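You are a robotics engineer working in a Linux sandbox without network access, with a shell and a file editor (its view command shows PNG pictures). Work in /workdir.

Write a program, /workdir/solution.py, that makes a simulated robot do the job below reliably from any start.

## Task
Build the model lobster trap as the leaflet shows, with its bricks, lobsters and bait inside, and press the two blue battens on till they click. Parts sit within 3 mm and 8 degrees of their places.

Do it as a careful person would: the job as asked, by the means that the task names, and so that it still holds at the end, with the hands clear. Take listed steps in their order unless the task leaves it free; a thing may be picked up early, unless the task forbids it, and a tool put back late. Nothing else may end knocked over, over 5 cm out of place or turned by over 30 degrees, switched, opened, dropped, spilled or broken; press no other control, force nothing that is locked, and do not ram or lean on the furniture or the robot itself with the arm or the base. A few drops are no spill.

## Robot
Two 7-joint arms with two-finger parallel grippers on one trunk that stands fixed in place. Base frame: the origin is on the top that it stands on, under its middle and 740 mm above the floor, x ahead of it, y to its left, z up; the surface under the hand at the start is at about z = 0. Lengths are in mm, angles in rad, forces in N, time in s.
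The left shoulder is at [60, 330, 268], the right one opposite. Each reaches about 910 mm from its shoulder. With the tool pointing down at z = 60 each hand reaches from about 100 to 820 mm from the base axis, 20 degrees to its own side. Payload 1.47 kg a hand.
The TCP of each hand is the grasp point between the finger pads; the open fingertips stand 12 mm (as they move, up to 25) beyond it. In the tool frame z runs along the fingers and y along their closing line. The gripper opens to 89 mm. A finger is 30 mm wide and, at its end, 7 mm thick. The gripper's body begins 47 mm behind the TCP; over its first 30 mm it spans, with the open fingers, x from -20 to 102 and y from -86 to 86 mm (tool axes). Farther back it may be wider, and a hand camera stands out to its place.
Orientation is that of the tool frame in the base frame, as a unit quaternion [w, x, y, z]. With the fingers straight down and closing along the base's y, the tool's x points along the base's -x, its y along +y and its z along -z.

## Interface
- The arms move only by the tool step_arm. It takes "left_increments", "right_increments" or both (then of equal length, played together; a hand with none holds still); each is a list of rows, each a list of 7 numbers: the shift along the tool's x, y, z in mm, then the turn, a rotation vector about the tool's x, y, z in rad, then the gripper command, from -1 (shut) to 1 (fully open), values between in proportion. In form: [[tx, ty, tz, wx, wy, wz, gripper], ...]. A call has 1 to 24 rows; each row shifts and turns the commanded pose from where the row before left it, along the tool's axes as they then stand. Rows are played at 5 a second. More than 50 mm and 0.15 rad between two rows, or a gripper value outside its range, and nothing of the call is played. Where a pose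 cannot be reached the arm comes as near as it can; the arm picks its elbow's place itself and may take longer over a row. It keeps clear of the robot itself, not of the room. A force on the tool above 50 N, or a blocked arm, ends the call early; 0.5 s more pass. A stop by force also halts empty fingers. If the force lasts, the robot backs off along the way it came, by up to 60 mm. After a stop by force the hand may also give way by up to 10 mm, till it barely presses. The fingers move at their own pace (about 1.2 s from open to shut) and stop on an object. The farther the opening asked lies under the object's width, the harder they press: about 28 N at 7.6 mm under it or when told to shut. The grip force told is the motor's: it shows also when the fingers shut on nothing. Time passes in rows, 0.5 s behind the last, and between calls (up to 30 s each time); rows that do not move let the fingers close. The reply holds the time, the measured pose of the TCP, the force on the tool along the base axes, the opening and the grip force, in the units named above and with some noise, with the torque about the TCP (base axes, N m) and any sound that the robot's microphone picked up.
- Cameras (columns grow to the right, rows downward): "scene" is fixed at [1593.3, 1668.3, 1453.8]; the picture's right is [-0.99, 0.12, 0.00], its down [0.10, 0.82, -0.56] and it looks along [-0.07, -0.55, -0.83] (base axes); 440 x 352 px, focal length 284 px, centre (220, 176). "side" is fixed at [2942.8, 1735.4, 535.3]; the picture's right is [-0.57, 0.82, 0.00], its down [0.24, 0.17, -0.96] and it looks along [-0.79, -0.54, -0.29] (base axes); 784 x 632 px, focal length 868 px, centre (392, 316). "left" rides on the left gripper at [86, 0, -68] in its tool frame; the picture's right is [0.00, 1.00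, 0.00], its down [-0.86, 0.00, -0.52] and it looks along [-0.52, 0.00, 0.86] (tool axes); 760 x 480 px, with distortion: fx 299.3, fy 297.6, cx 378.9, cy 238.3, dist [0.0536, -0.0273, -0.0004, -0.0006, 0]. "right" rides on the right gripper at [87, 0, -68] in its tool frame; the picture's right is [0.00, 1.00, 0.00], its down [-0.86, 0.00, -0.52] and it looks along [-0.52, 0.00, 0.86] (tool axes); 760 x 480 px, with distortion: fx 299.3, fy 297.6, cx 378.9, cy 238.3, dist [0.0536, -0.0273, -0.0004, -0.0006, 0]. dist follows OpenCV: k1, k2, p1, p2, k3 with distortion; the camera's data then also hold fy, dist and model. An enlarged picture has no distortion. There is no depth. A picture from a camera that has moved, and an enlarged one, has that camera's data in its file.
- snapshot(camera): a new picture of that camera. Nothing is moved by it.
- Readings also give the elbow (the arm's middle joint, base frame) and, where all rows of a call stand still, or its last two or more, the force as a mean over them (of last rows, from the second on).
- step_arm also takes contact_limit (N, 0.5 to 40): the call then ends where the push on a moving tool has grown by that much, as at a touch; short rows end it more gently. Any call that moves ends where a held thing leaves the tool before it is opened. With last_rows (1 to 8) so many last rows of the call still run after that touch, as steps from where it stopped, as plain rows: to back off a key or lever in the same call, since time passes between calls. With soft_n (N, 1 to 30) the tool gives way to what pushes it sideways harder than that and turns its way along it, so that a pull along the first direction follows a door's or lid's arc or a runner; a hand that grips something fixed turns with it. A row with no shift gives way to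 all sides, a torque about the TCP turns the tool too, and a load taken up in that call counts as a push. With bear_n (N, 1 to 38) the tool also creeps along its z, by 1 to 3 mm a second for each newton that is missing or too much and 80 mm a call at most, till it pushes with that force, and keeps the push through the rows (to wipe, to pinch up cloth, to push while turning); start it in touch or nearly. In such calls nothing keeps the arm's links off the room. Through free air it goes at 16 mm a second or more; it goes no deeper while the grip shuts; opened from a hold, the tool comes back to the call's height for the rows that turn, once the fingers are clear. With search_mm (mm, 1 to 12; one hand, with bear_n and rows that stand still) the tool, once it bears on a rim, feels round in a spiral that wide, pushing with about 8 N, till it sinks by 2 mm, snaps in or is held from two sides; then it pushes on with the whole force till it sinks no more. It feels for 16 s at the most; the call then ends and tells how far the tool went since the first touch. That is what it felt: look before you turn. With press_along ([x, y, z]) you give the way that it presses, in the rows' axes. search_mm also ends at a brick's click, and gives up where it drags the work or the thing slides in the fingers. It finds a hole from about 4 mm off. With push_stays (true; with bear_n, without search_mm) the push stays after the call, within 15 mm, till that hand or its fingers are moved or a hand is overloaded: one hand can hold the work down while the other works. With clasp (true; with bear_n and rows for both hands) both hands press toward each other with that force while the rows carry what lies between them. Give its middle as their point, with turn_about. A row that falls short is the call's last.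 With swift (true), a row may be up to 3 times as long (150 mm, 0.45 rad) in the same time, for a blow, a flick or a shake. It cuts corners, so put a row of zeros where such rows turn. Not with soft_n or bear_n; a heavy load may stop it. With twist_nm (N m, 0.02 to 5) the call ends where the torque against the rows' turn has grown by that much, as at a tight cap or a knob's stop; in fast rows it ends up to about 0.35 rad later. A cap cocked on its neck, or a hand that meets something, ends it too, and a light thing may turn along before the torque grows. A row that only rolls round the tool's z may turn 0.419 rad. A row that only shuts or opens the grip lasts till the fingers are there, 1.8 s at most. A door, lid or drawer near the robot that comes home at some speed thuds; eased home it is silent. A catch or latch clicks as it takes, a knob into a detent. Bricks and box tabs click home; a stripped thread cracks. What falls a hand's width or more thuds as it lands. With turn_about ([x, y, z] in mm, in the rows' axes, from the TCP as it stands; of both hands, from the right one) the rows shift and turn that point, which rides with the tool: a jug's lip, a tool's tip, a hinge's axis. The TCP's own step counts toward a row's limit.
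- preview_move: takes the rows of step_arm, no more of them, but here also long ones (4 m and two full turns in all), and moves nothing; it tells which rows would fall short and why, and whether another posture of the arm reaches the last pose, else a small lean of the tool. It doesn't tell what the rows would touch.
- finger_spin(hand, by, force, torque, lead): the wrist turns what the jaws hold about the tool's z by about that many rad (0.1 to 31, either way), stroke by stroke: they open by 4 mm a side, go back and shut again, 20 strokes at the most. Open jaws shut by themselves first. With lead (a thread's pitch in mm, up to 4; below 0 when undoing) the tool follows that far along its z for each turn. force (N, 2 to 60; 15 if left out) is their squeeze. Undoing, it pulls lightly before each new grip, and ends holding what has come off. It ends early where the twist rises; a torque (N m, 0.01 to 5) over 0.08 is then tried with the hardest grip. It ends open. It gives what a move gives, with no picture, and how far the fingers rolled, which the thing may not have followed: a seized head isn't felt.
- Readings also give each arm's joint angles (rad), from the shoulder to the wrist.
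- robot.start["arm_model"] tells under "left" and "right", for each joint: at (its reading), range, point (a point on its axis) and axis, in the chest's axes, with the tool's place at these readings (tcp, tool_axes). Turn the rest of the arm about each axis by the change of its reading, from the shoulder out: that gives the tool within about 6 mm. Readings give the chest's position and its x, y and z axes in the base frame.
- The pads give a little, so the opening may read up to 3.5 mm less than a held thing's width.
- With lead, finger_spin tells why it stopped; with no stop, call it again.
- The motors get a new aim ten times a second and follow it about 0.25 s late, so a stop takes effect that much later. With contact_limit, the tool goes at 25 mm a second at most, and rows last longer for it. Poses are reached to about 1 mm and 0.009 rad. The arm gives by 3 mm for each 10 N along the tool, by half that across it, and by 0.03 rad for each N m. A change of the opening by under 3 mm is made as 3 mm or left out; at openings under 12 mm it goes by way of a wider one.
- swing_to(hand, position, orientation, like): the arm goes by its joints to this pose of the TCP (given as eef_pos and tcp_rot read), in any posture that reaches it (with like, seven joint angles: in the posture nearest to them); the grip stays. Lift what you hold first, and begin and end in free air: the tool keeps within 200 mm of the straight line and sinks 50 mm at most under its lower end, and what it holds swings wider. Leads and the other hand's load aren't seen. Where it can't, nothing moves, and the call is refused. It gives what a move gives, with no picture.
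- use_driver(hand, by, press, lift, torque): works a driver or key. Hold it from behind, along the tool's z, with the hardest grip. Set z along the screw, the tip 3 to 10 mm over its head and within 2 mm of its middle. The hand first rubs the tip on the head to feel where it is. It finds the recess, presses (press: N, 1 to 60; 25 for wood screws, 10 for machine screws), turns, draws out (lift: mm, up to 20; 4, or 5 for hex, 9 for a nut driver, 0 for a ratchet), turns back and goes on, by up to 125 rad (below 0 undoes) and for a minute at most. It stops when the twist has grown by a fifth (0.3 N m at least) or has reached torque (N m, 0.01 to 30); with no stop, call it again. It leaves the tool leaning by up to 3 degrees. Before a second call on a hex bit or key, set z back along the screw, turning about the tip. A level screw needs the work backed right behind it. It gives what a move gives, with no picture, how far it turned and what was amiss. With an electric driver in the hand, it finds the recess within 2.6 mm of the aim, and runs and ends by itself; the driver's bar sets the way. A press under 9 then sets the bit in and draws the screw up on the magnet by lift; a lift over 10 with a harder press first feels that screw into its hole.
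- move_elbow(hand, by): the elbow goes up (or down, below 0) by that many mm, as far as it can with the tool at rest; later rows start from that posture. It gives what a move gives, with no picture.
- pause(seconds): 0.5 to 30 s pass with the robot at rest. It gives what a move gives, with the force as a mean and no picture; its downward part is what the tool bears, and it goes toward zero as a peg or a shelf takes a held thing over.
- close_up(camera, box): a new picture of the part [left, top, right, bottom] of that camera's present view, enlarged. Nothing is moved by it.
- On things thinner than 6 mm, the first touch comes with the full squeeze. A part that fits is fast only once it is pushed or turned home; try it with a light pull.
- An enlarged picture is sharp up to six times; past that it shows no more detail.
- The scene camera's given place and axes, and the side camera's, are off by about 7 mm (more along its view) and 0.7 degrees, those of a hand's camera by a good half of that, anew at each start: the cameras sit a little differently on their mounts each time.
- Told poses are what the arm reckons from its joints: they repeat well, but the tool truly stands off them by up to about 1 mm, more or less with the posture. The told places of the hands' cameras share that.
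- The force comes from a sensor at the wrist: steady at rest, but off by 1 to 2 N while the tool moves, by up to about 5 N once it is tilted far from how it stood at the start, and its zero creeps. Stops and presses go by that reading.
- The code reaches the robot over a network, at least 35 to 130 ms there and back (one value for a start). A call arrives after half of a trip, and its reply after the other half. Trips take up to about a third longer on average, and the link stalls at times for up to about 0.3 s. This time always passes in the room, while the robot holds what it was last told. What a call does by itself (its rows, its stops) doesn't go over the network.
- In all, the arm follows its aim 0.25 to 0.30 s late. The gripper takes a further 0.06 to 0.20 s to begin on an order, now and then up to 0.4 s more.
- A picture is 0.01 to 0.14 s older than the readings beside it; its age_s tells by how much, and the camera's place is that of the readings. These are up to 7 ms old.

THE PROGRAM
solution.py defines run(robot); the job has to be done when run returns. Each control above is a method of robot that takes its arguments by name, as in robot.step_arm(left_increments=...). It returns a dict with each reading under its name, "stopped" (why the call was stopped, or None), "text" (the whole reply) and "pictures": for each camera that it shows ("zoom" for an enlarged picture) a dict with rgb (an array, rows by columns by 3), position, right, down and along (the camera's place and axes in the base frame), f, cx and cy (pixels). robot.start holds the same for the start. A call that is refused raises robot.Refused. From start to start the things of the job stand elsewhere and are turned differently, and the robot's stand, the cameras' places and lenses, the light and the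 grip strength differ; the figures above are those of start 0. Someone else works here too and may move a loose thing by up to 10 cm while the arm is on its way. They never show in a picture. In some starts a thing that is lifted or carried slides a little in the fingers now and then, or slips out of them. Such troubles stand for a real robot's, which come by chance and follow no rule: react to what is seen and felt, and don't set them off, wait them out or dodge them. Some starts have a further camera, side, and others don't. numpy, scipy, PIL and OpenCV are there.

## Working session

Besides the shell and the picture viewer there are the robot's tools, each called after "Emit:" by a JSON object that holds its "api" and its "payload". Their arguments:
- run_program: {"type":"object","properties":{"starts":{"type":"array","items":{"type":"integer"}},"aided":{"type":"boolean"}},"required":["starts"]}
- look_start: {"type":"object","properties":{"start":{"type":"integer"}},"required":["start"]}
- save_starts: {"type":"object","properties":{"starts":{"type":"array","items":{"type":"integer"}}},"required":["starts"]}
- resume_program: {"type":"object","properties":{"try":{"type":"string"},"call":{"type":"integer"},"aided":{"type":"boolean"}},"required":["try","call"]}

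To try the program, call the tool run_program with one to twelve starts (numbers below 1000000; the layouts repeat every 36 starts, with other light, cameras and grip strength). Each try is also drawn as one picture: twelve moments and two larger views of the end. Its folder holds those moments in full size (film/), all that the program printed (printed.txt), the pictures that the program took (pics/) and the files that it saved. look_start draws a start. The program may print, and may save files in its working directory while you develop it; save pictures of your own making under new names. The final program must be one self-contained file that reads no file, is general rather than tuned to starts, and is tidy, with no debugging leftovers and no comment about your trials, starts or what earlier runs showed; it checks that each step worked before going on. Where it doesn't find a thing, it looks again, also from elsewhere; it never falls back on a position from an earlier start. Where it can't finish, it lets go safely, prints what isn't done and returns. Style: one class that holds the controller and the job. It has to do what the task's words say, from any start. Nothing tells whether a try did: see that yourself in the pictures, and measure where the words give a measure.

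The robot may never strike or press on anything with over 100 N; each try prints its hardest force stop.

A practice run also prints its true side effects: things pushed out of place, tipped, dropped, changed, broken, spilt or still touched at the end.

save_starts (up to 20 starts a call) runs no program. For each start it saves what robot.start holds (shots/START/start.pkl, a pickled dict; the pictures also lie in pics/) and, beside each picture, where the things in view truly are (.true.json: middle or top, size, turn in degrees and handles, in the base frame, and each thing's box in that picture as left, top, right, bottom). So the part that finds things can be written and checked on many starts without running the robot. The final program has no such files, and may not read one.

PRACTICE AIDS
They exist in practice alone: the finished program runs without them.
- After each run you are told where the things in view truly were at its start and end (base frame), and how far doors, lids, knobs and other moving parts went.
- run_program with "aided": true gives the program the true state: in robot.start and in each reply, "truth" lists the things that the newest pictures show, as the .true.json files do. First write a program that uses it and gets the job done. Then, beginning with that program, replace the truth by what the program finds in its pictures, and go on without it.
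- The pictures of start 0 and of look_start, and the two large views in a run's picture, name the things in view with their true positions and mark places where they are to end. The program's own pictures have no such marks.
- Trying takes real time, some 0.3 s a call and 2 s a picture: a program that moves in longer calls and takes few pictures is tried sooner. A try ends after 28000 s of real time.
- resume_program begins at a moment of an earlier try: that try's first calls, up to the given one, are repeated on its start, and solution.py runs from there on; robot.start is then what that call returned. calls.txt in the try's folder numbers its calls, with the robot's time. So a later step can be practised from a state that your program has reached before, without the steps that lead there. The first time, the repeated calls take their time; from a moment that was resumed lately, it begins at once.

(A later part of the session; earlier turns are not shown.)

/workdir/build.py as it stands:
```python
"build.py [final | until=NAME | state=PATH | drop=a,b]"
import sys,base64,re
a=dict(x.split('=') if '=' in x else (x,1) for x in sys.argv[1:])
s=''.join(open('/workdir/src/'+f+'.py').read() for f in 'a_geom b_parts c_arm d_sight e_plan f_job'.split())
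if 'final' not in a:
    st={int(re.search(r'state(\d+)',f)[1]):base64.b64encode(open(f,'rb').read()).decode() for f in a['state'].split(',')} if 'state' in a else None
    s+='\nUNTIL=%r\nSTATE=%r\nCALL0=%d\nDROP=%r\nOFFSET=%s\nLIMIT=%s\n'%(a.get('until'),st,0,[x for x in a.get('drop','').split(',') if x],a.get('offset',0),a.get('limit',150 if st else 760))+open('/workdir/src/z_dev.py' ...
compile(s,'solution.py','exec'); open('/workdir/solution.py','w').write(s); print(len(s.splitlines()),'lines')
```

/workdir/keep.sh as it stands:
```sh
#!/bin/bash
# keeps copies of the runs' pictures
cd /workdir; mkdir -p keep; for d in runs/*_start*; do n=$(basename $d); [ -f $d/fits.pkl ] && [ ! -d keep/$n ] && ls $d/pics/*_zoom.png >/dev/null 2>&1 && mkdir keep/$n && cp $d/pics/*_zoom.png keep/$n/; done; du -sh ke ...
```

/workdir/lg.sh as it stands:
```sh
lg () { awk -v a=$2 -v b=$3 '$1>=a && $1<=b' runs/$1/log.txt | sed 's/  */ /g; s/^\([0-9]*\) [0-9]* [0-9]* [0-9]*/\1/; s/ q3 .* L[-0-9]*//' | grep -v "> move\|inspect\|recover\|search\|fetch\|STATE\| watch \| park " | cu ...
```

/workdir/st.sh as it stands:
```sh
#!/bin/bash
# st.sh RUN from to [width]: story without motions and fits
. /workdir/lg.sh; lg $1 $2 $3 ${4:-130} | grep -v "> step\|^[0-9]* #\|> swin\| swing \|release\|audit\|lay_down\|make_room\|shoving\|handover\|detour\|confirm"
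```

```bash
cd /workdir && python build.py && cp -r src src_049 && df -h /workdir | tail -1 && cat bs.sh
```

```text
2771 lines
/dev/vda        252G   42G   41G  51% /
for r in runs/$1_*; do echo -n "${r#*start}:" $(grep -c "DONE" $r/log.txt) d$(grep -c "FORCED DROP" $r/log.txt) s$(grep -c "slipped" $r/log.txt) l$(grep -o "leant on something, up to [0-9]*" $r/log.txt | awk '{printf "%s,",$6}') "| "; done; echo
```

Emit:
{"api": "run_program", "payload": {"starts": [370,371,372,373,374,375,376,377,378,379,380,381], "aided": true}}

```text
start 370: the program ran to its end; ended at 840 s after 443 calls; force stops 0; side effects: none; picture: runs/049_start370/film.png
truly, at the start (base frame, mm): trap floor middle [473.0, -33.0, 23.0], turned 90.0 degrees; side panel middle [438.0, -322.0, 52.0], turned 87.0 degrees; side panel middle [388.0, -319.0, 52.0], turned 87.0 degrees; top lath middle [634.0, -332.0, 30.0], turned 87.0 degrees; top lath middle [588.0, -330.0, 30.0], turned 87.0 degrees; top lath middle [542.0, -328.0, 30.0], turned 87.0 degrees; top lath middle [496.0, -325.0, 30.0], turned 87.0 degrees; end frame middle [410.0, 168.0, 61.0], turned 88.0 degrees; end frame middle [414.0, 257.0, 61.0], turned 88.0 degrees; net frame middle [412.0, 212.0, 53.0], turned 88.0 degrees; ballast brick middle [681.0, 381.0, 22.0], turned 152.0 degrees; toy lobster middle [611.0, 184.0, 21.0], turned 88.0 degrees; ballast brick middle [528.0, 238.0, 27.0], turned 5.0 degrees; toy lobster middle [616.0, 294.0, 21.0], turned 88.0 degrees; bait bead middle [547.0, 322.0, 32.0], turned 88.0 degrees; model buoy middle [549.0, 372.0, 53.0], turned 88.0 degrees
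truly, at the end (base frame, mm): trap floor middle [473.0, -35.0, 23.0], turned 90.0 degrees; side panel middle [554.0, -34.0, 55.0], turned 90.0 degrees; side panel middle [394.0, -35.0, 55.0], turned 90.0 degrees; top lath middle [420.0, -35.0, 107.0], turned 90.0 degrees; top lath middle [528.0, -35.0, 107.0], turned 90.0 degrees; top lath middle [492.0, -35.0, 107.0], turned 90.0 degrees; top lath middle [456.0, -35.0, 107.0], turned 90.0 degrees; end frame middle [474.0, 80.0, 64.0], turned 90.0 degrees; end frame middle [474.0, -150.0, 64.0], turned -90.0 degrees; net frame middle [474.0, -35.0, 56.0], turned -90.0 degrees; ballast brick middle [420.0, -93.0, 15.0], turned 90.0 degrees; toy lobster middle [509.0, 21.0, 19.0], turned 90.0 degrees; ballast brick middle [527.0, -92.0, 15.0], turned -90.0 degrees; toy lobster middle [438.0, 21.0, 19.0], turned 90.0 degrees; bait bead middle [474.0, -93.0, 20.0], turned -82.0 degrees; model buoy middle [474.0, -35.0, 138.0], turned 135.0 degrees

start 371: the program ran to its end; ended at 1053 s after 521 calls; force stops 0; side effects: none; picture: runs/049_start371/film.png
truly, at the start (base frame, mm): trap floor middle [539.0, 86.0, 23.0], turned -3.0 degrees; side panel middle [429.0, -203.0, 52.0], turned 97.0 degrees; side panel middle [379.0, -209.0, 52.0], turned 97.0 degrees; top lath middle [624.0, -180.0, 30.0], turned 97.0 degrees; top lath middle [578.0, -185.0, 30.0], turned 97.0 degrees; top lath middle [532.0, -191.0, 30.0], turned 97.0 degrees; top lath middle [487.0, -196.0, 30.0], turned 97.0 degrees; end frame middle [435.0, 265.0, 61.0], turned 90.0 degrees; end frame middle [435.0, 355.0, 61.0], turned 90.0 degrees; net frame middle [435.0, 310.0, 53.0], turned 90.0 degrees;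 ballast brick middle [560.0, 270.0, 27.0], turned 90.0 degrees; toy lobster middle [635.0, 290.0, 21.0], turned 90.0 degrees; ballast brick middle [560.0, 355.0, 27.0], turned 90.0 degrees; toy lobster middle [635.0, 400.0, 21.0], turned 90.0 degrees; bait bead middle [565.0, 425.0, 32.0], turned 90.0 degrees; model buoy middle [565.0, 475.0, 53.0], turned 90.0 degrees
truly, at the end (base frame, mm): trap floor middle [539.0, 86.0, 23.0], turned -3.0 degrees; side panel middle [536.0, 6.0, 55.0], turned -3.0 degrees; side panel middle [543.0, 166.0, 55.0], turned 177.0 degrees; top lath middle [542.0, 140.0, 107.0], turned 178.0 degrees; top lath middle [540.0, 104.0, 107.0], turned -3.0 degrees; top lath middle [538.0, 68.0, 107.0], turned -3.0 degrees; top lath middle [537.0, 32.0, 107.0], turned 177.0 degrees; end frame middle [424.0, 92.0, 64.0], turned 177.0 degrees; end frame middle [654.0, 81.0, 64.0], turned 177.0 degrees; net frame middle [539.0, 86.0, 56.0], turned 177.0 degrees; ballast brick middle [480.0, 35.0, 15.0], turned -3.0 degrees; toy lobster middle [597.0, 120.0, 19.0], turned -3.0 degrees; ballast brick middle [485.0, 142.0, 15.0], turned -3.0 degrees; toy lobster middle [594.0, 47.0, 19.0], turned -2.0 degrees; bait bead middle [481.0, 88.0, 20.0], turned -24.0 degrees; model buoy middle [539.0, 85.0, 138.0], turned 106.0 degrees

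start 372: the program ran to its end; ended at 954 s after 490 calls; force stops 0; side effects: none; picture: runs/049_start372/film.png
truly, at the start (base frame, mm): trap floor middle [491.0, -45.0, 23.0], turned 88.0 degrees; side panel middle [437.0, -347.0, 52.0], turned 88.0 degrees; side panel middle [387.0, -345.0, 52.0], turned 88.0 degrees; top lath middle [633.0, -354.0, 30.0], turned 88.0 degrees; top lath middle [587.0, -352.0, 30.0], turned 88.0 degrees; top lath middle [541.0, -351.0, 30.0], turned 88.0 degrees; top lath middle [495.0, -349.0, 30.0], turned 88.0 degrees; end frame middle [440.0, 162.0, 61.0], turned 91.0 degrees; end frame middle [439.0, 252.0, 61.0], turned 91.0 degrees; net frame middle [440.0, 207.0, 53.0], turned 91.0 degrees; ballast brick middle [565.0, 170.0, 27.0], turned 91.0 degrees; toy lobster middle [640.0, 191.0, 21.0], turned 91.0 degrees; ballast brick middle [564.0, 255.0, 27.0], turned 91.0 degrees; toy lobster middle [638.0, 301.0, 21.0], turned 91.0 degrees; bait bead middle [581.0, 350.0, 32.0], turned 64.0 degrees; model buoy middle [639.0, 478.0, 15.0], turned -105.0 degrees
truly, at the end (base frame, mm): trap floor middle [492.0, -46.0, 23.0], turned 88.0 degrees; side panel middle [572.0, -49.0, 55.0], turned 88.0 degrees; side panel middle [412.0, -43.0, 55.0], turned 88.0 degrees; top lath middle [438.0, -44.0, 107.0], turned 88.0 degrees; top lath middle [510.0, -47.0, 107.0], turned 88.0 degrees; top lath middle [546.0, -47.0, 107.0], turned 88.0 degrees; top lath middle [473.0, -45.0, 107.0], turned 88.0 degrees; end frame middle [488.0, -161.0, 64.0], turned 88.0 degrees; end frame middle [495.0, 69.0, 64.0], turned 88.0 degrees; net frame middle [492.0, -46.0, 56.0], turned -92.0 degrees; ballast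 brick middle [437.0, -102.0, 15.0], turned 88.0 degrees; toy lobster middle [530.0, 9.0, 19.0], turned 88.0 degrees; ballast brick middle [542.0, -105.0, 15.0], turned 88.0 degrees; toy lobster middle [458.0, 11.0, 19.0], turned 89.0 degrees; bait bead middle [491.0, -104.0, 20.0], turned -160.0 degrees; model buoy middle [492.0, -47.0, 138.0], turned 133.0 degrees

start 373: the program ran to its end; ended at 895 s after 472 calls; force stops 0; side effects: none; picture: runs/049_start373/film.png
truly, at the start (base frame, mm): trap floor middle [486.0, 71.0, 23.0], turned 83.0 degrees; side panel middle [436.0, -226.0, 52.0], turned 91.0 degrees; side panel middle [386.0, -227.0, 52.0], turned 91.0 degrees; top lath middle [632.0, -224.0, 30.0], turned 91.0 degrees; top lath middle [586.0, -224.0, 30.0], turned 91.0 degrees; top lath middle [540.0, -225.0, 30.0], turned 91.0 degrees; top lath middle [494.0, -226.0, 30.0], turned 91.0 degrees; end frame middle [435.0, 265.0, 61.0], turned 90.0 degrees; end frame middle [435.0, 355.0, 61.0], turned 90.0 degrees; net frame middle [435.0, 310.0, 53.0], turned 90.0 degrees; ballast brick middle [560.0, 270.0, 27.0], turned 90.0 degrees; toy lobster middle [635.0, 290.0, 21.0], turned 90.0 degrees; ballast brick middle [560.0, 355.0, 27.0], turned 90.0 degrees; toy lobster middle [635.0, 400.0, 21.0], turned 90.0 degrees; bait bead middle [543.0, 419.0, 32.0], turned -107.0 degrees; model buoy middle [619.0, 472.0, 33.0], turned 20.0 degrees
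truly, at the end (base frame, mm): trap floor middle [488.0, 71.0, 23.0], turned 82.0 degrees; side panel middle [409.0, 82.0, 55.0], turned 82.0 degrees; side panel middle [567.0, 60.0, 55.0], turned 82.0 degrees; top lath middle [435.0, 78.0, 107.0], turned 82.0 degrees; top lath middle [470.0, 73.0, 107.0], turned 82.0 degrees; top lath middle [506.0, 68.0, 107.0], turned 82.0 degrees; top lath middle [542.0, 64.0, 107.0], turned 82.0 degrees; end frame middle [473.0, -43.0, 64.0], turned -98.0 degrees; end frame middle [503.0, 185.0, 64.0], turned 82.0 degrees; net frame middle [488.0, 70.0, 56.0], turned 82.0 degrees; ballast brick middle [533.0, 7.0, 15.0], turned 82.0 degrees; toy lobster middle [460.0, 131.0, 19.0], turned 82.0 degrees; ballast brick middle [428.0, 20.0, 15.0], turned 83.0 degrees; toy lobster middle [531.0, 121.0, 19.0], turned 82.0 degrees; bait bead middle [480.0, 14.0, 20.0], turned 61.0 degrees; model buoy middle [488.0, 70.0, 138.0], turned 128.0 degrees

start 374: the program ran to its end; ended at 961 s after 491 calls; force stops 0; side effects: none; picture: runs/049_start374/film.png
truly, at the start (base frame, mm): trap floor middle [490.0, 58.0, 23.0], turned 91.0 degrees; side panel middle [442.0, -240.0, 52.0], turned 93.0 degrees; side panel middle [392.0, -242.0, 52.0], turned 93.0 degrees; top lath middle [638.0, -231.0, 30.0], turned 93.0 degrees; top lath middle [592.0, -233.0, 30.0], turned 93.0 degrees; top lath middle [546.0, -235.0, 30.0], turned 93.0 degrees; top lath middle [500.0, -237.0, 30.0], turned 93.0 degrees; end frame middle [435.0, 265.0, 61.0], turned 90.0 degrees; end frame middle [435.0, 355.0, 61.0], turned 90.0 degrees; net frame middle [435.0, 310.0, 53.0], turned 90.0 degrees; ballast brick middle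 [560.0, 270.0, 27.0], turned 90.0 degrees; toy lobster middle [635.0, 290.0, 21.0], turned 90.0 degrees; ballast brick middle [560.0, 355.0, 27.0], turned 90.0 degrees; toy lobster middle [635.0, 400.0, 21.0], turned 90.0 degrees; bait bead middle [531.0, 428.0, 32.0], turned -101.0 degrees; model buoy middle [565.0, 475.0, 53.0], turned 90.0 degrees
truly, at the end (base frame, mm): trap floor middle [490.0, 58.0, 23.0], turned 91.0 degrees; side panel middle [570.0, 60.0, 55.0], turned 91.0 degrees; side panel middle [410.0, 57.0, 55.0], turned 91.0 degrees; top lath middle [435.0, 58.0, 107.0], turned 91.0 degrees; top lath middle [472.0, 58.0, 107.0], turned 91.0 degrees; top lath middle [543.0, 59.0, 107.0], turned 91.0 degrees; top lath middle [508.0, 59.0, 107.0], turned 91.0 degrees; end frame middle [488.0, 173.0, 64.0], turned 91.0 degrees; end frame middle [492.0, -57.0, 64.0], turned -89.0 degrees; net frame middle [490.0, 58.0, 56.0], turned 91.0 degrees; ballast brick middle [438.0, -1.0, 15.0], turned 91.0 degrees; toy lobster middle [453.0, 113.0, 19.0], turned 92.0 degrees; ballast brick middle [544.0, 1.0, 15.0], turned 91.0 degrees; toy lobster middle [525.0, 115.0, 19.0], turned 91.0 degrees; bait bead middle [490.0, 0.0, 20.0], turned -22.0 degrees; model buoy middle [490.0, 58.0, 138.0], turned -112.0 degrees

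start 375: the program ran to its end; ended at 1037 s after 526 calls; force stops 0; side effects: none; picture: runs/049_start375/film.png
truly, at the start (base frame, mm): trap floor middle [525.0, 55.0, 23.0], turned 89.0 degrees; side panel middle [432.0, -228.0, 52.0], turned 90.0 degrees; side panel middle [382.0, -228.0, 52.0], turned 90.0 degrees; top lath middle [628.0, -229.0, 30.0], turned 90.0 degrees; top lath middle [582.0, -229.0, 30.0], turned 90.0 degrees; top lath middle [536.0, -229.0, 30.0], turned 90.0 degrees; top lath middle [490.0, -229.0, 30.0], turned 90.0 degrees; end frame middle [435.0, 265.0, 61.0], turned 90.0 degrees; end frame middle [435.0, 355.0, 61.0], turned 90.0 degrees; net frame middle [435.0, 310.0, 53.0], turned 90.0 degrees; ballast brick middle [543.0, 200.0, 12.0], turned -174.0 degrees; toy lobster middle [635.0, 290.0, 21.0], turned 90.0 degrees; ballast brick middle [560.0, 355.0, 27.0], turned 90.0 degrees; toy lobster middle [635.0, 400.0, 21.0], turned 90.0 degrees; bait bead middle [565.0, 425.0, 32.0], turned 90.0 degrees; model buoy middle [636.0, 472.0, 33.0], turned 43.0 degrees
truly, at the end (base frame, mm): trap floor middle [525.0, 55.0, 23.0], turned 89.0 degrees; side panel middle [445.0, 57.0, 55.0], turned 89.0 degrees; side panel middle [605.0, 53.0, 55.0], turned -91.0 degrees; top lath middle [471.0, 56.0, 107.0], turned 89.0 degrees; top lath middle [507.0, 55.0, 107.0], turned 89.0 degrees; top lath middle [544.0, 55.0, 107.0], turned 89.0 degrees; top lath middle [579.0, 54.0, 107.0], turned -91.0 degrees; end frame middle [523.0, -60.0, 64.0], turned -91.0 degrees; end frame middle [528.0, 170.0, 64.0], turned 89.0 degrees; net frame middle [525.0, 55.0, 56.0], turned 89.0 degrees; ballast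 brick middle [471.0, -1.0, 15.0], turned -91.0 degrees; toy lobster middle [490.0, 112.0, 19.0], turned 89.0 degrees; ballast brick middle [577.0, -4.0, 15.0], turned 89.0 degrees; toy lobster middle [562.0, 110.0, 19.0], turned 89.0 degrees; bait bead middle [524.0, -2.0, 20.0], turned -139.0 degrees; model buoy middle [525.0, 55.0, 138.0], turned 98.0 degrees

start 376: the program ran to its end; ended at 845 s after 452 calls; force stops 0; side effects: none; picture: runs/049_start376/film.png
truly, at the start (base frame, mm): trap floor middle [522.0, -24.0, 23.0], turned 85.0 degrees; side panel middle [445.0, -336.0, 52.0], turned 86.0 degrees; side panel middle [395.0, -332.0, 52.0], turned 86.0 degrees; top lath middle [641.0, -351.0, 30.0], turned 86.0 degrees; top lath middle [595.0, -347.0, 30.0], turned 86.0 degrees; top lath middle [549.0, -344.0, 30.0], turned 86.0 degrees; top lath middle [503.0, -340.0, 30.0], turned 86.0 degrees; end frame middle [435.0, 165.0, 61.0], turned 90.0 degrees; end frame middle [435.0, 255.0, 61.0], turned 90.0 degrees; net frame middle [435.0, 210.0, 53.0], turned 90.0 degrees; ballast brick middle [560.0, 170.0, 27.0], turned 90.0 degrees; toy lobster middle [635.0, 190.0, 21.0], turned 90.0 degrees; ballast brick middle [560.0, 255.0, 27.0], turned 90.0 degrees; toy lobster middle [635.0, 300.0, 21.0], turned 90.0 degrees; bait bead middle [565.0, 325.0, 32.0], turned 90.0 degrees; model buoy middle [565.0, 375.0, 53.0], turned 90.0 degrees
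truly, at the end (base frame, mm): trap floor middle [524.0, -24.0, 23.0], turned 85.0 degrees; side panel middle [604.0, -31.0, 55.0], turned 85.0 degrees; side panel middle [444.0, -18.0, 55.0], turned 85.0 degrees; top lath middle [470.0, -20.0, 107.0], turned -95.0 degrees; top lath middle [578.0, -29.0, 107.0], turned 85.0 degrees; top lath middle [542.0, -26.0, 107.0], turned 85.0 degrees; top lath middle [506.0, -23.0, 107.0], turned 85.0 degrees; end frame middle [515.0, -139.0, 64.0], turned -95.0 degrees; end frame middle [534.0, 90.0, 64.0], turned 85.0 degrees; net frame middle [524.0, -25.0, 56.0], turned 85.0 degrees; ballast brick middle [467.0, -78.0, 15.0], turned 85.0 degrees; toy lobster middle [564.0, 28.0, 19.0], turned 85.0 degrees; ballast brick middle [572.0, -87.0, 15.0], turned 86.0 degrees; toy lobster middle [493.0, 34.0, 19.0], turned 86.0 degrees; bait bead middle [519.0, -82.0, 20.0], turned -117.0 degrees; model buoy middle [524.0, -25.0, 138.0], turned 27.0 degrees

start 377: the program ran to its end; ended at 1127 s after 552 calls; force stops 0; side effects: none; picture: runs/049_start377/film.png
truly, at the start (base frame, mm): trap floor middle [530.0, 76.0, 23.0], turned 90.0 degrees; side panel middle [431.0, -219.0, 52.0], turned 91.0 degrees; side panel middle [381.0, -220.0, 52.0], turned 91.0 degrees; top lath middle [627.0, -216.0, 30.0], turned 91.0 degrees; top lath middle [581.0, -217.0, 30.0], turned 91.0 degrees; top lath middle [535.0, -218.0, 30.0], turned 91.0 degrees; top lath middle [489.0, -218.0, 30.0], turned 91.0 degrees; end frame middle [428.0, 265.0, 61.0], turned 94.0 degrees; end frame middle [422.0, 355.0, 61.0], turned 94.0 degrees; net frame middle [425.0, 310.0, 53.0], turned 94.0 degrees; ballast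 brick middle [468.0, 535.0, 12.0], turned -174.0 degrees; toy lobster middle [626.0, 303.0, 21.0], turned 94.0 degrees; ballast brick middle [553.0, 327.0, 27.0], turned -7.0 degrees; toy lobster middle [618.0, 413.0, 21.0], turned 94.0 degrees; bait bead middle [547.0, 433.0, 32.0], turned 94.0 degrees; model buoy middle [544.0, 483.0, 53.0], turned 94.0 degrees
truly, at the end (base frame, mm): trap floor middle [531.0, 75.0, 23.0], turned 90.0 degrees; side panel middle [611.0, 75.0, 55.0], turned 90.0 degrees; side panel middle [451.0, 75.0, 55.0], turned 90.0 degrees; top lath middle [477.0, 75.0, 107.0], turned 90.0 degrees; top lath middle [513.0, 75.0, 107.0], turned 90.0 degrees; top lath middle [586.0, 75.0, 107.0], turned 90.0 degrees; top lath middle [550.0, 75.0, 107.0], turned 90.0 degrees; end frame middle [531.0, 190.0, 64.0], turned 90.0 degrees; end frame middle [531.0, -40.0, 64.0], turned 90.0 degrees; net frame middle [531.0, 75.0, 56.0], turned 90.0 degrees; ballast brick middle [478.0, 18.0, 15.0], turned 90.0 degrees; toy lobster middle [568.0, 131.0, 19.0], turned 90.0 degrees; ballast brick middle [584.0, 18.0, 15.0], turned 90.0 degrees; toy lobster middle [495.0, 131.0, 19.0], turned 90.0 degrees; bait bead middle [531.0, 18.0, 20.0], turned 66.0 degrees; model buoy middle [531.0, 75.0, 138.0], turned 27.0 degrees

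start 378: the program ran to its end; ended at 873 s after 461 calls; force stops 0; side effects: none; picture: runs/049_start378/film.png
truly, at the start (base frame, mm): trap floor middle [502.0, -49.0, 23.0], turned 89.0 degrees; side panel middle [443.0, -337.0, 52.0], turned 85.0 degrees; side panel middle [393.0, -333.0, 52.0], turned 85.0 degrees; top lath middle [638.0, -356.0, 30.0], turned 85.0 degrees; top lath middle [592.0, -351.0, 30.0], turned 85.0 degrees; top lath middle [546.0, -347.0, 30.0], turned 85.0 degrees; top lath middle [501.0, -343.0, 30.0], turned 85.0 degrees; end frame middle [445.0, 162.0, 61.0], turned 93.0 degrees; end frame middle [441.0, 252.0, 61.0], turned 93.0 degrees; net frame middle [443.0, 207.0, 53.0], turned 93.0 degrees; ballast brick middle [551.0, 149.0, 27.0], turned 101.0 degrees; toy lobster middle [644.0, 198.0, 21.0], turned 93.0 degrees; ballast brick middle [566.0, 258.0, 27.0], turned 93.0 degrees; toy lobster middle [638.0, 307.0, 21.0], turned 93.0 degrees; bait bead middle [567.0, 328.0, 32.0], turned 93.0 degrees; model buoy middle [564.0, 378.0, 53.0], turned 93.0 degrees
truly, at the end (base frame, mm): trap floor middle [502.0, -49.0, 23.0], turned 89.0 degrees; side panel middle [583.0, -50.0, 55.0], turned 89.0 degrees; side panel middle [423.0, -47.0, 55.0], turned -91.0 degrees; top lath middle [448.0, -48.0, 107.0], turned 89.0 degrees; top lath middle [521.0, -49.0, 107.0], turned 89.0 degrees; top lath middle [557.0, -50.0, 107.0], turned 89.0 degrees; top lath middle [485.0, -49.0, 107.0], turned 89.0 degrees; end frame middle [500.0, -163.0, 64.0], turned 89.0 degrees; end frame middle [505.0, 66.0, 64.0], turned 89.0 degrees; net frame middle [502.0, -49.0, 56.0], turned -91.0 degrees; ballast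 brick middle [554.0, -107.0, 15.0], turned 89.0 degrees; toy lobster middle [467.0, 8.0, 19.0], turned 89.0 degrees; ballast brick middle [449.0, -105.0, 15.0], turned 88.0 degrees; toy lobster middle [540.0, 6.0, 19.0], turned 89.0 degrees; bait bead middle [501.0, -106.0, 20.0], turned -98.0 degrees; model buoy middle [503.0, -49.0, 138.0], turned 115.0 degrees

start 379: the program ran to its end; ended at 965 s after 502 calls; force stops 0; side effects: none; picture: runs/049_start379/film.png
truly, at the start (base frame, mm): trap floor middle [503.0, -40.0, 23.0], turned 96.0 degrees; side panel middle [428.0, -332.0, 52.0], turned 87.0 degrees; side panel middle [378.0, -330.0, 52.0], turned 87.0 degrees; top lath middle [624.0, -343.0, 30.0], turned 87.0 degrees; top lath middle [578.0, -340.0, 30.0], turned 87.0 degrees; top lath middle [532.0, -338.0, 30.0], turned 87.0 degrees; top lath middle [486.0, -335.0, 30.0], turned 87.0 degrees; end frame middle [441.0, 163.0, 61.0], turned 88.0 degrees; end frame middle [444.0, 253.0, 61.0], turned 88.0 degrees; net frame middle [442.0, 208.0, 53.0], turned 88.0 degrees; ballast brick middle [551.0, 141.0, 27.0], turned -151.0 degrees; toy lobster middle [642.0, 182.0, 21.0], turned 88.0 degrees; ballast brick middle [569.0, 249.0, 27.0], turned 88.0 degrees; toy lobster middle [645.0, 292.0, 21.0], turned 88.0 degrees; bait bead middle [548.0, 305.0, 32.0], turned 106.0 degrees; model buoy middle [557.0, 462.0, 15.0], turned -4.0 degrees
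truly, at the end (base frame, mm): trap floor middle [505.0, -41.0, 23.0], turned 95.0 degrees; side panel middle [584.0, -34.0, 55.0], turned 95.0 degrees; side panel middle [425.0, -48.0, 55.0], turned 95.0 degrees; top lath middle [487.0, -42.0, 107.0], turned 95.0 degrees; top lath middle [451.0, -46.0, 107.0], turned 95.0 degrees; top lath middle [524.0, -39.0, 107.0], turned 95.0 degrees; top lath middle [559.0, -36.0, 107.0], turned 95.0 degrees; end frame middle [515.0, -155.0, 64.0], turned 95.0 degrees; end frame middle [494.0, 74.0, 64.0], turned -85.0 degrees; net frame middle [505.0, -41.0, 56.0], turned -85.0 degrees; ballast brick middle [563.0, -93.0, 15.0], turned -85.0 degrees; toy lobster middle [464.0, 12.0, 19.0], turned 95.0 degrees; ballast brick middle [458.0, -103.0, 15.0], turned 95.0 degrees; toy lobster middle [535.0, 18.0, 19.0], turned 95.0 degrees; bait bead middle [510.0, -99.0, 20.0], turned 118.0 degrees; model buoy middle [505.0, -41.0, 138.0], turned 177.0 degrees

start 380: the program ran to its end; ended at 1022 s after 531 calls; force stops 0; side effects: none; picture: runs/049_start380/film.png
truly, at the start (base frame, mm): trap floor middle [503.0, 18.0, 23.0], turned 86.0 degrees; side panel middle [429.0, -284.0, 52.0], turned 83.0 degrees; side panel middle [379.0, -277.0, 52.0], turned 83.0 degrees; top lath middle [623.0, -309.0, 30.0], turned 83.0 degrees; top lath middle [578.0, -303.0, 30.0], turned 83.0 degrees; top lath middle [532.0, -297.0, 30.0], turned 83.0 degrees; top lath middle [486.0, -291.0, 30.0], turned 83.0 degrees; end frame middle [435.0, 215.0, 61.0], turned 90.0 degrees; end frame middle [435.0, 305.0, 61.0], turned 90.0 degrees; net frame middle [435.0, 260.0, 53.0], turned 90.0 degrees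; ballast brick middle [560.0, 220.0, 27.0], turned 90.0 degrees; toy lobster middle [635.0, 240.0, 21.0], turned 90.0 degrees; ballast brick middle [560.0, 291.0, 27.0], turned -15.0 degrees; toy lobster middle [635.0, 350.0, 21.0], turned 90.0 degrees; bait bead middle [565.0, 375.0, 32.0], turned 90.0 degrees; model buoy middle [565.0, 425.0, 53.0], turned 90.0 degrees
truly, at the end (base frame, mm): trap floor middle [503.0, 18.0, 23.0], turned 86.0 degrees; side panel middle [582.0, 12.0, 55.0], turned 86.0 degrees; side panel middle [423.0, 23.0, 55.0], turned 86.0 degrees; top lath middle [521.0, 17.0, 107.0], turned -94.0 degrees; top lath middle [557.0, 14.0, 107.0], turned 86.0 degrees; top lath middle [485.0, 20.0, 107.0], turned -94.0 degrees; top lath middle [449.0, 22.0, 107.0], turned 86.0 degrees; end frame middle [511.0, 133.0, 64.0], turned 86.0 degrees; end frame middle [495.0, -97.0, 64.0], turned -94.0 degrees; net frame middle [503.0, 17.0, 56.0], turned 86.0 degrees; ballast brick middle [446.0, -36.0, 15.0], turned 86.0 degrees; toy lobster middle [543.0, 71.0, 19.0], turned 86.0 degrees; ballast brick middle [552.0, -43.0, 15.0], turned -94.0 degrees; toy lobster middle [471.0, 76.0, 19.0], turned 86.0 degrees; bait bead middle [499.0, -40.0, 20.0], turned -86.0 degrees; model buoy middle [503.0, 17.0, 138.0], turned -117.0 degrees

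start 381: the program ran to its end; ended at 972 s after 495 calls; force stops 0; side effects: none; picture: runs/049_start381/film.png
truly, at the start (base frame, mm): trap floor middle [550.0, -111.0, 23.0], turned -168.0 degrees; side panel middle [439.0, -421.0, 52.0], turned 91.0 degrees; side panel middle [389.0, -422.0, 52.0], turned 91.0 degrees; top lath middle [635.0, -418.0, 30.0], turned 91.0 degrees; top lath middle [589.0, -418.0, 30.0], turned 91.0 degrees; top lath middle [543.0, -419.0, 30.0], turned 91.0 degrees; top lath middle [497.0, -420.0, 30.0], turned 91.0 degrees; end frame middle [435.0, 65.0, 61.0], turned 90.0 degrees; end frame middle [435.0, 155.0, 61.0], turned 90.0 degrees; net frame middle [435.0, 110.0, 53.0], turned 90.0 degrees; ballast brick middle [560.0, 70.0, 27.0], turned 90.0 degrees; toy lobster middle [635.0, 90.0, 21.0], turned 90.0 degrees; ballast brick middle [559.0, 175.0, 27.0], turned -99.0 degrees; toy lobster middle [635.0, 200.0, 21.0], turned 90.0 degrees; bait bead middle [576.0, 236.0, 32.0], turned 114.0 degrees; model buoy middle [623.0, 279.0, 33.0], turned -135.0 degrees
truly, at the end (base frame, mm): trap floor middle [550.0, -111.0, 23.0], turned -168.0 degrees; side panel middle [534.0, -32.0, 55.0], turned 12.0 degrees; side panel middle [568.0, -189.0, 55.0], turned 12.0 degrees; top lath middle [555.0, -129.0, 107.0], turned 12.0 degrees; top lath middle [547.0, -93.0, 107.0], turned -168.0 degrees; top lath middle [562.0, -163.0, 107.0], turned 12.0 degrees; top lath middle [539.0, -59.0, 107.0], turned -168.0 degrees; end frame middle [438.0, -135.0, 64.0], turned 12.0 degrees; end frame middle [663.0, -87.0, 64.0], turned -168.0 degrees; net frame middle [551.0, -111.0, 56.0], turned -168.0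 degrees; ballast brick middle [619.0, -150.0, 15.0], turned -168.0 degrees; toy lobster middle [503.0, -158.0, 19.0], turned -167.0 degrees; ballast brick middle [596.0, -47.0, 15.0], turned 13.0 degrees; toy lobster middle [488.0, -88.0, 19.0], turned -168.0 degrees; bait bead middle [607.0, -99.0, 20.0], turned -157.0 degrees; model buoy middle [551.0, -111.0, 138.0], turned -176.0 degrees
```

```bash
cd /workdir && ./keep.sh >/dev/null 2>&1; bash bs.sh 049; grep -H "SETBACK" runs/049_*/log.txt | cut -c6-170; cat runs/049_*/printed.txt; for r in runs/049_*; do echo -n "$(grep -c 'heard: snap' $r/log.txt) "; done
```

```text
370: 17 d0 s0 l | 371: 17 d0 s3 l | 372: 17 d0 s0 l | 373: 17 d0 s0 l | 374: 17 d0 s2 l | 375: 17 d0 s0 l6, | 376: 17 d0 s0 l | 377: 17 d0 s0 l | 378: 17 d0 s0 l | 379: 17 d0 s1 l | 380: 17 d0 s2 l | 381: 17 d0 s0 l | 
049_start371/log.txt:351 725 108 1357    SETBACK the lath slipped out of the fingers
049_start371/log.txt:369 765 111 1406    SETBACK the lath slipped out of the fingers
049_start371/log.txt:439 900 122 1620   SETBACK the batten slipped out of the fingers
049_start372/log.txt:57 178 62 461    SETBACK the bead isn't where it was
049_start373/log.txt:311 619 101 1136   SETBACK the lath doesn't sit in its seat
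049_start374/log.txt:127 303 72 611    SETBACK the brick slipped out of the fingers
049_start374/log.txt:304 641 101 1141    SETBACK the lath slipped out of the fingers
049_start379/log.txt:124 299 72 633    SETBACK the brick isn't where it was
049_start379/log.txt:418 816 118 1522    SETBACK the batten slipped out of the fingers
049_start380/log.txt:245 509 87 989    SETBACK the end frame slipped out of the fingers
049_start380/log.txt:290 599 95 1130    SETBACK the net frame slipped out of the fingers
049_start380/log.txt:447 874 121 1644    SETBACK the batten isn't where it was
2 2 2 2 2 2 2 2 2 2 2 2 
```

```bash
cd /workdir && ./st.sh 049_start373 300 330 170 | head -70
```

```text
305 lower [505.36 67.54 128.13] False
311 SETBACK the lath doesn't sit in its seat
313 review [504.91 68.94 107.39]
320 DONE lath
320 plan right 0.82 18 28 [ 587.63 -224.58 29.9 ] z [ 0. -0. -1.] to [469.11 72.97 106. ] z [ 0. -0. -1.] True
320 pick True
330 insert
```

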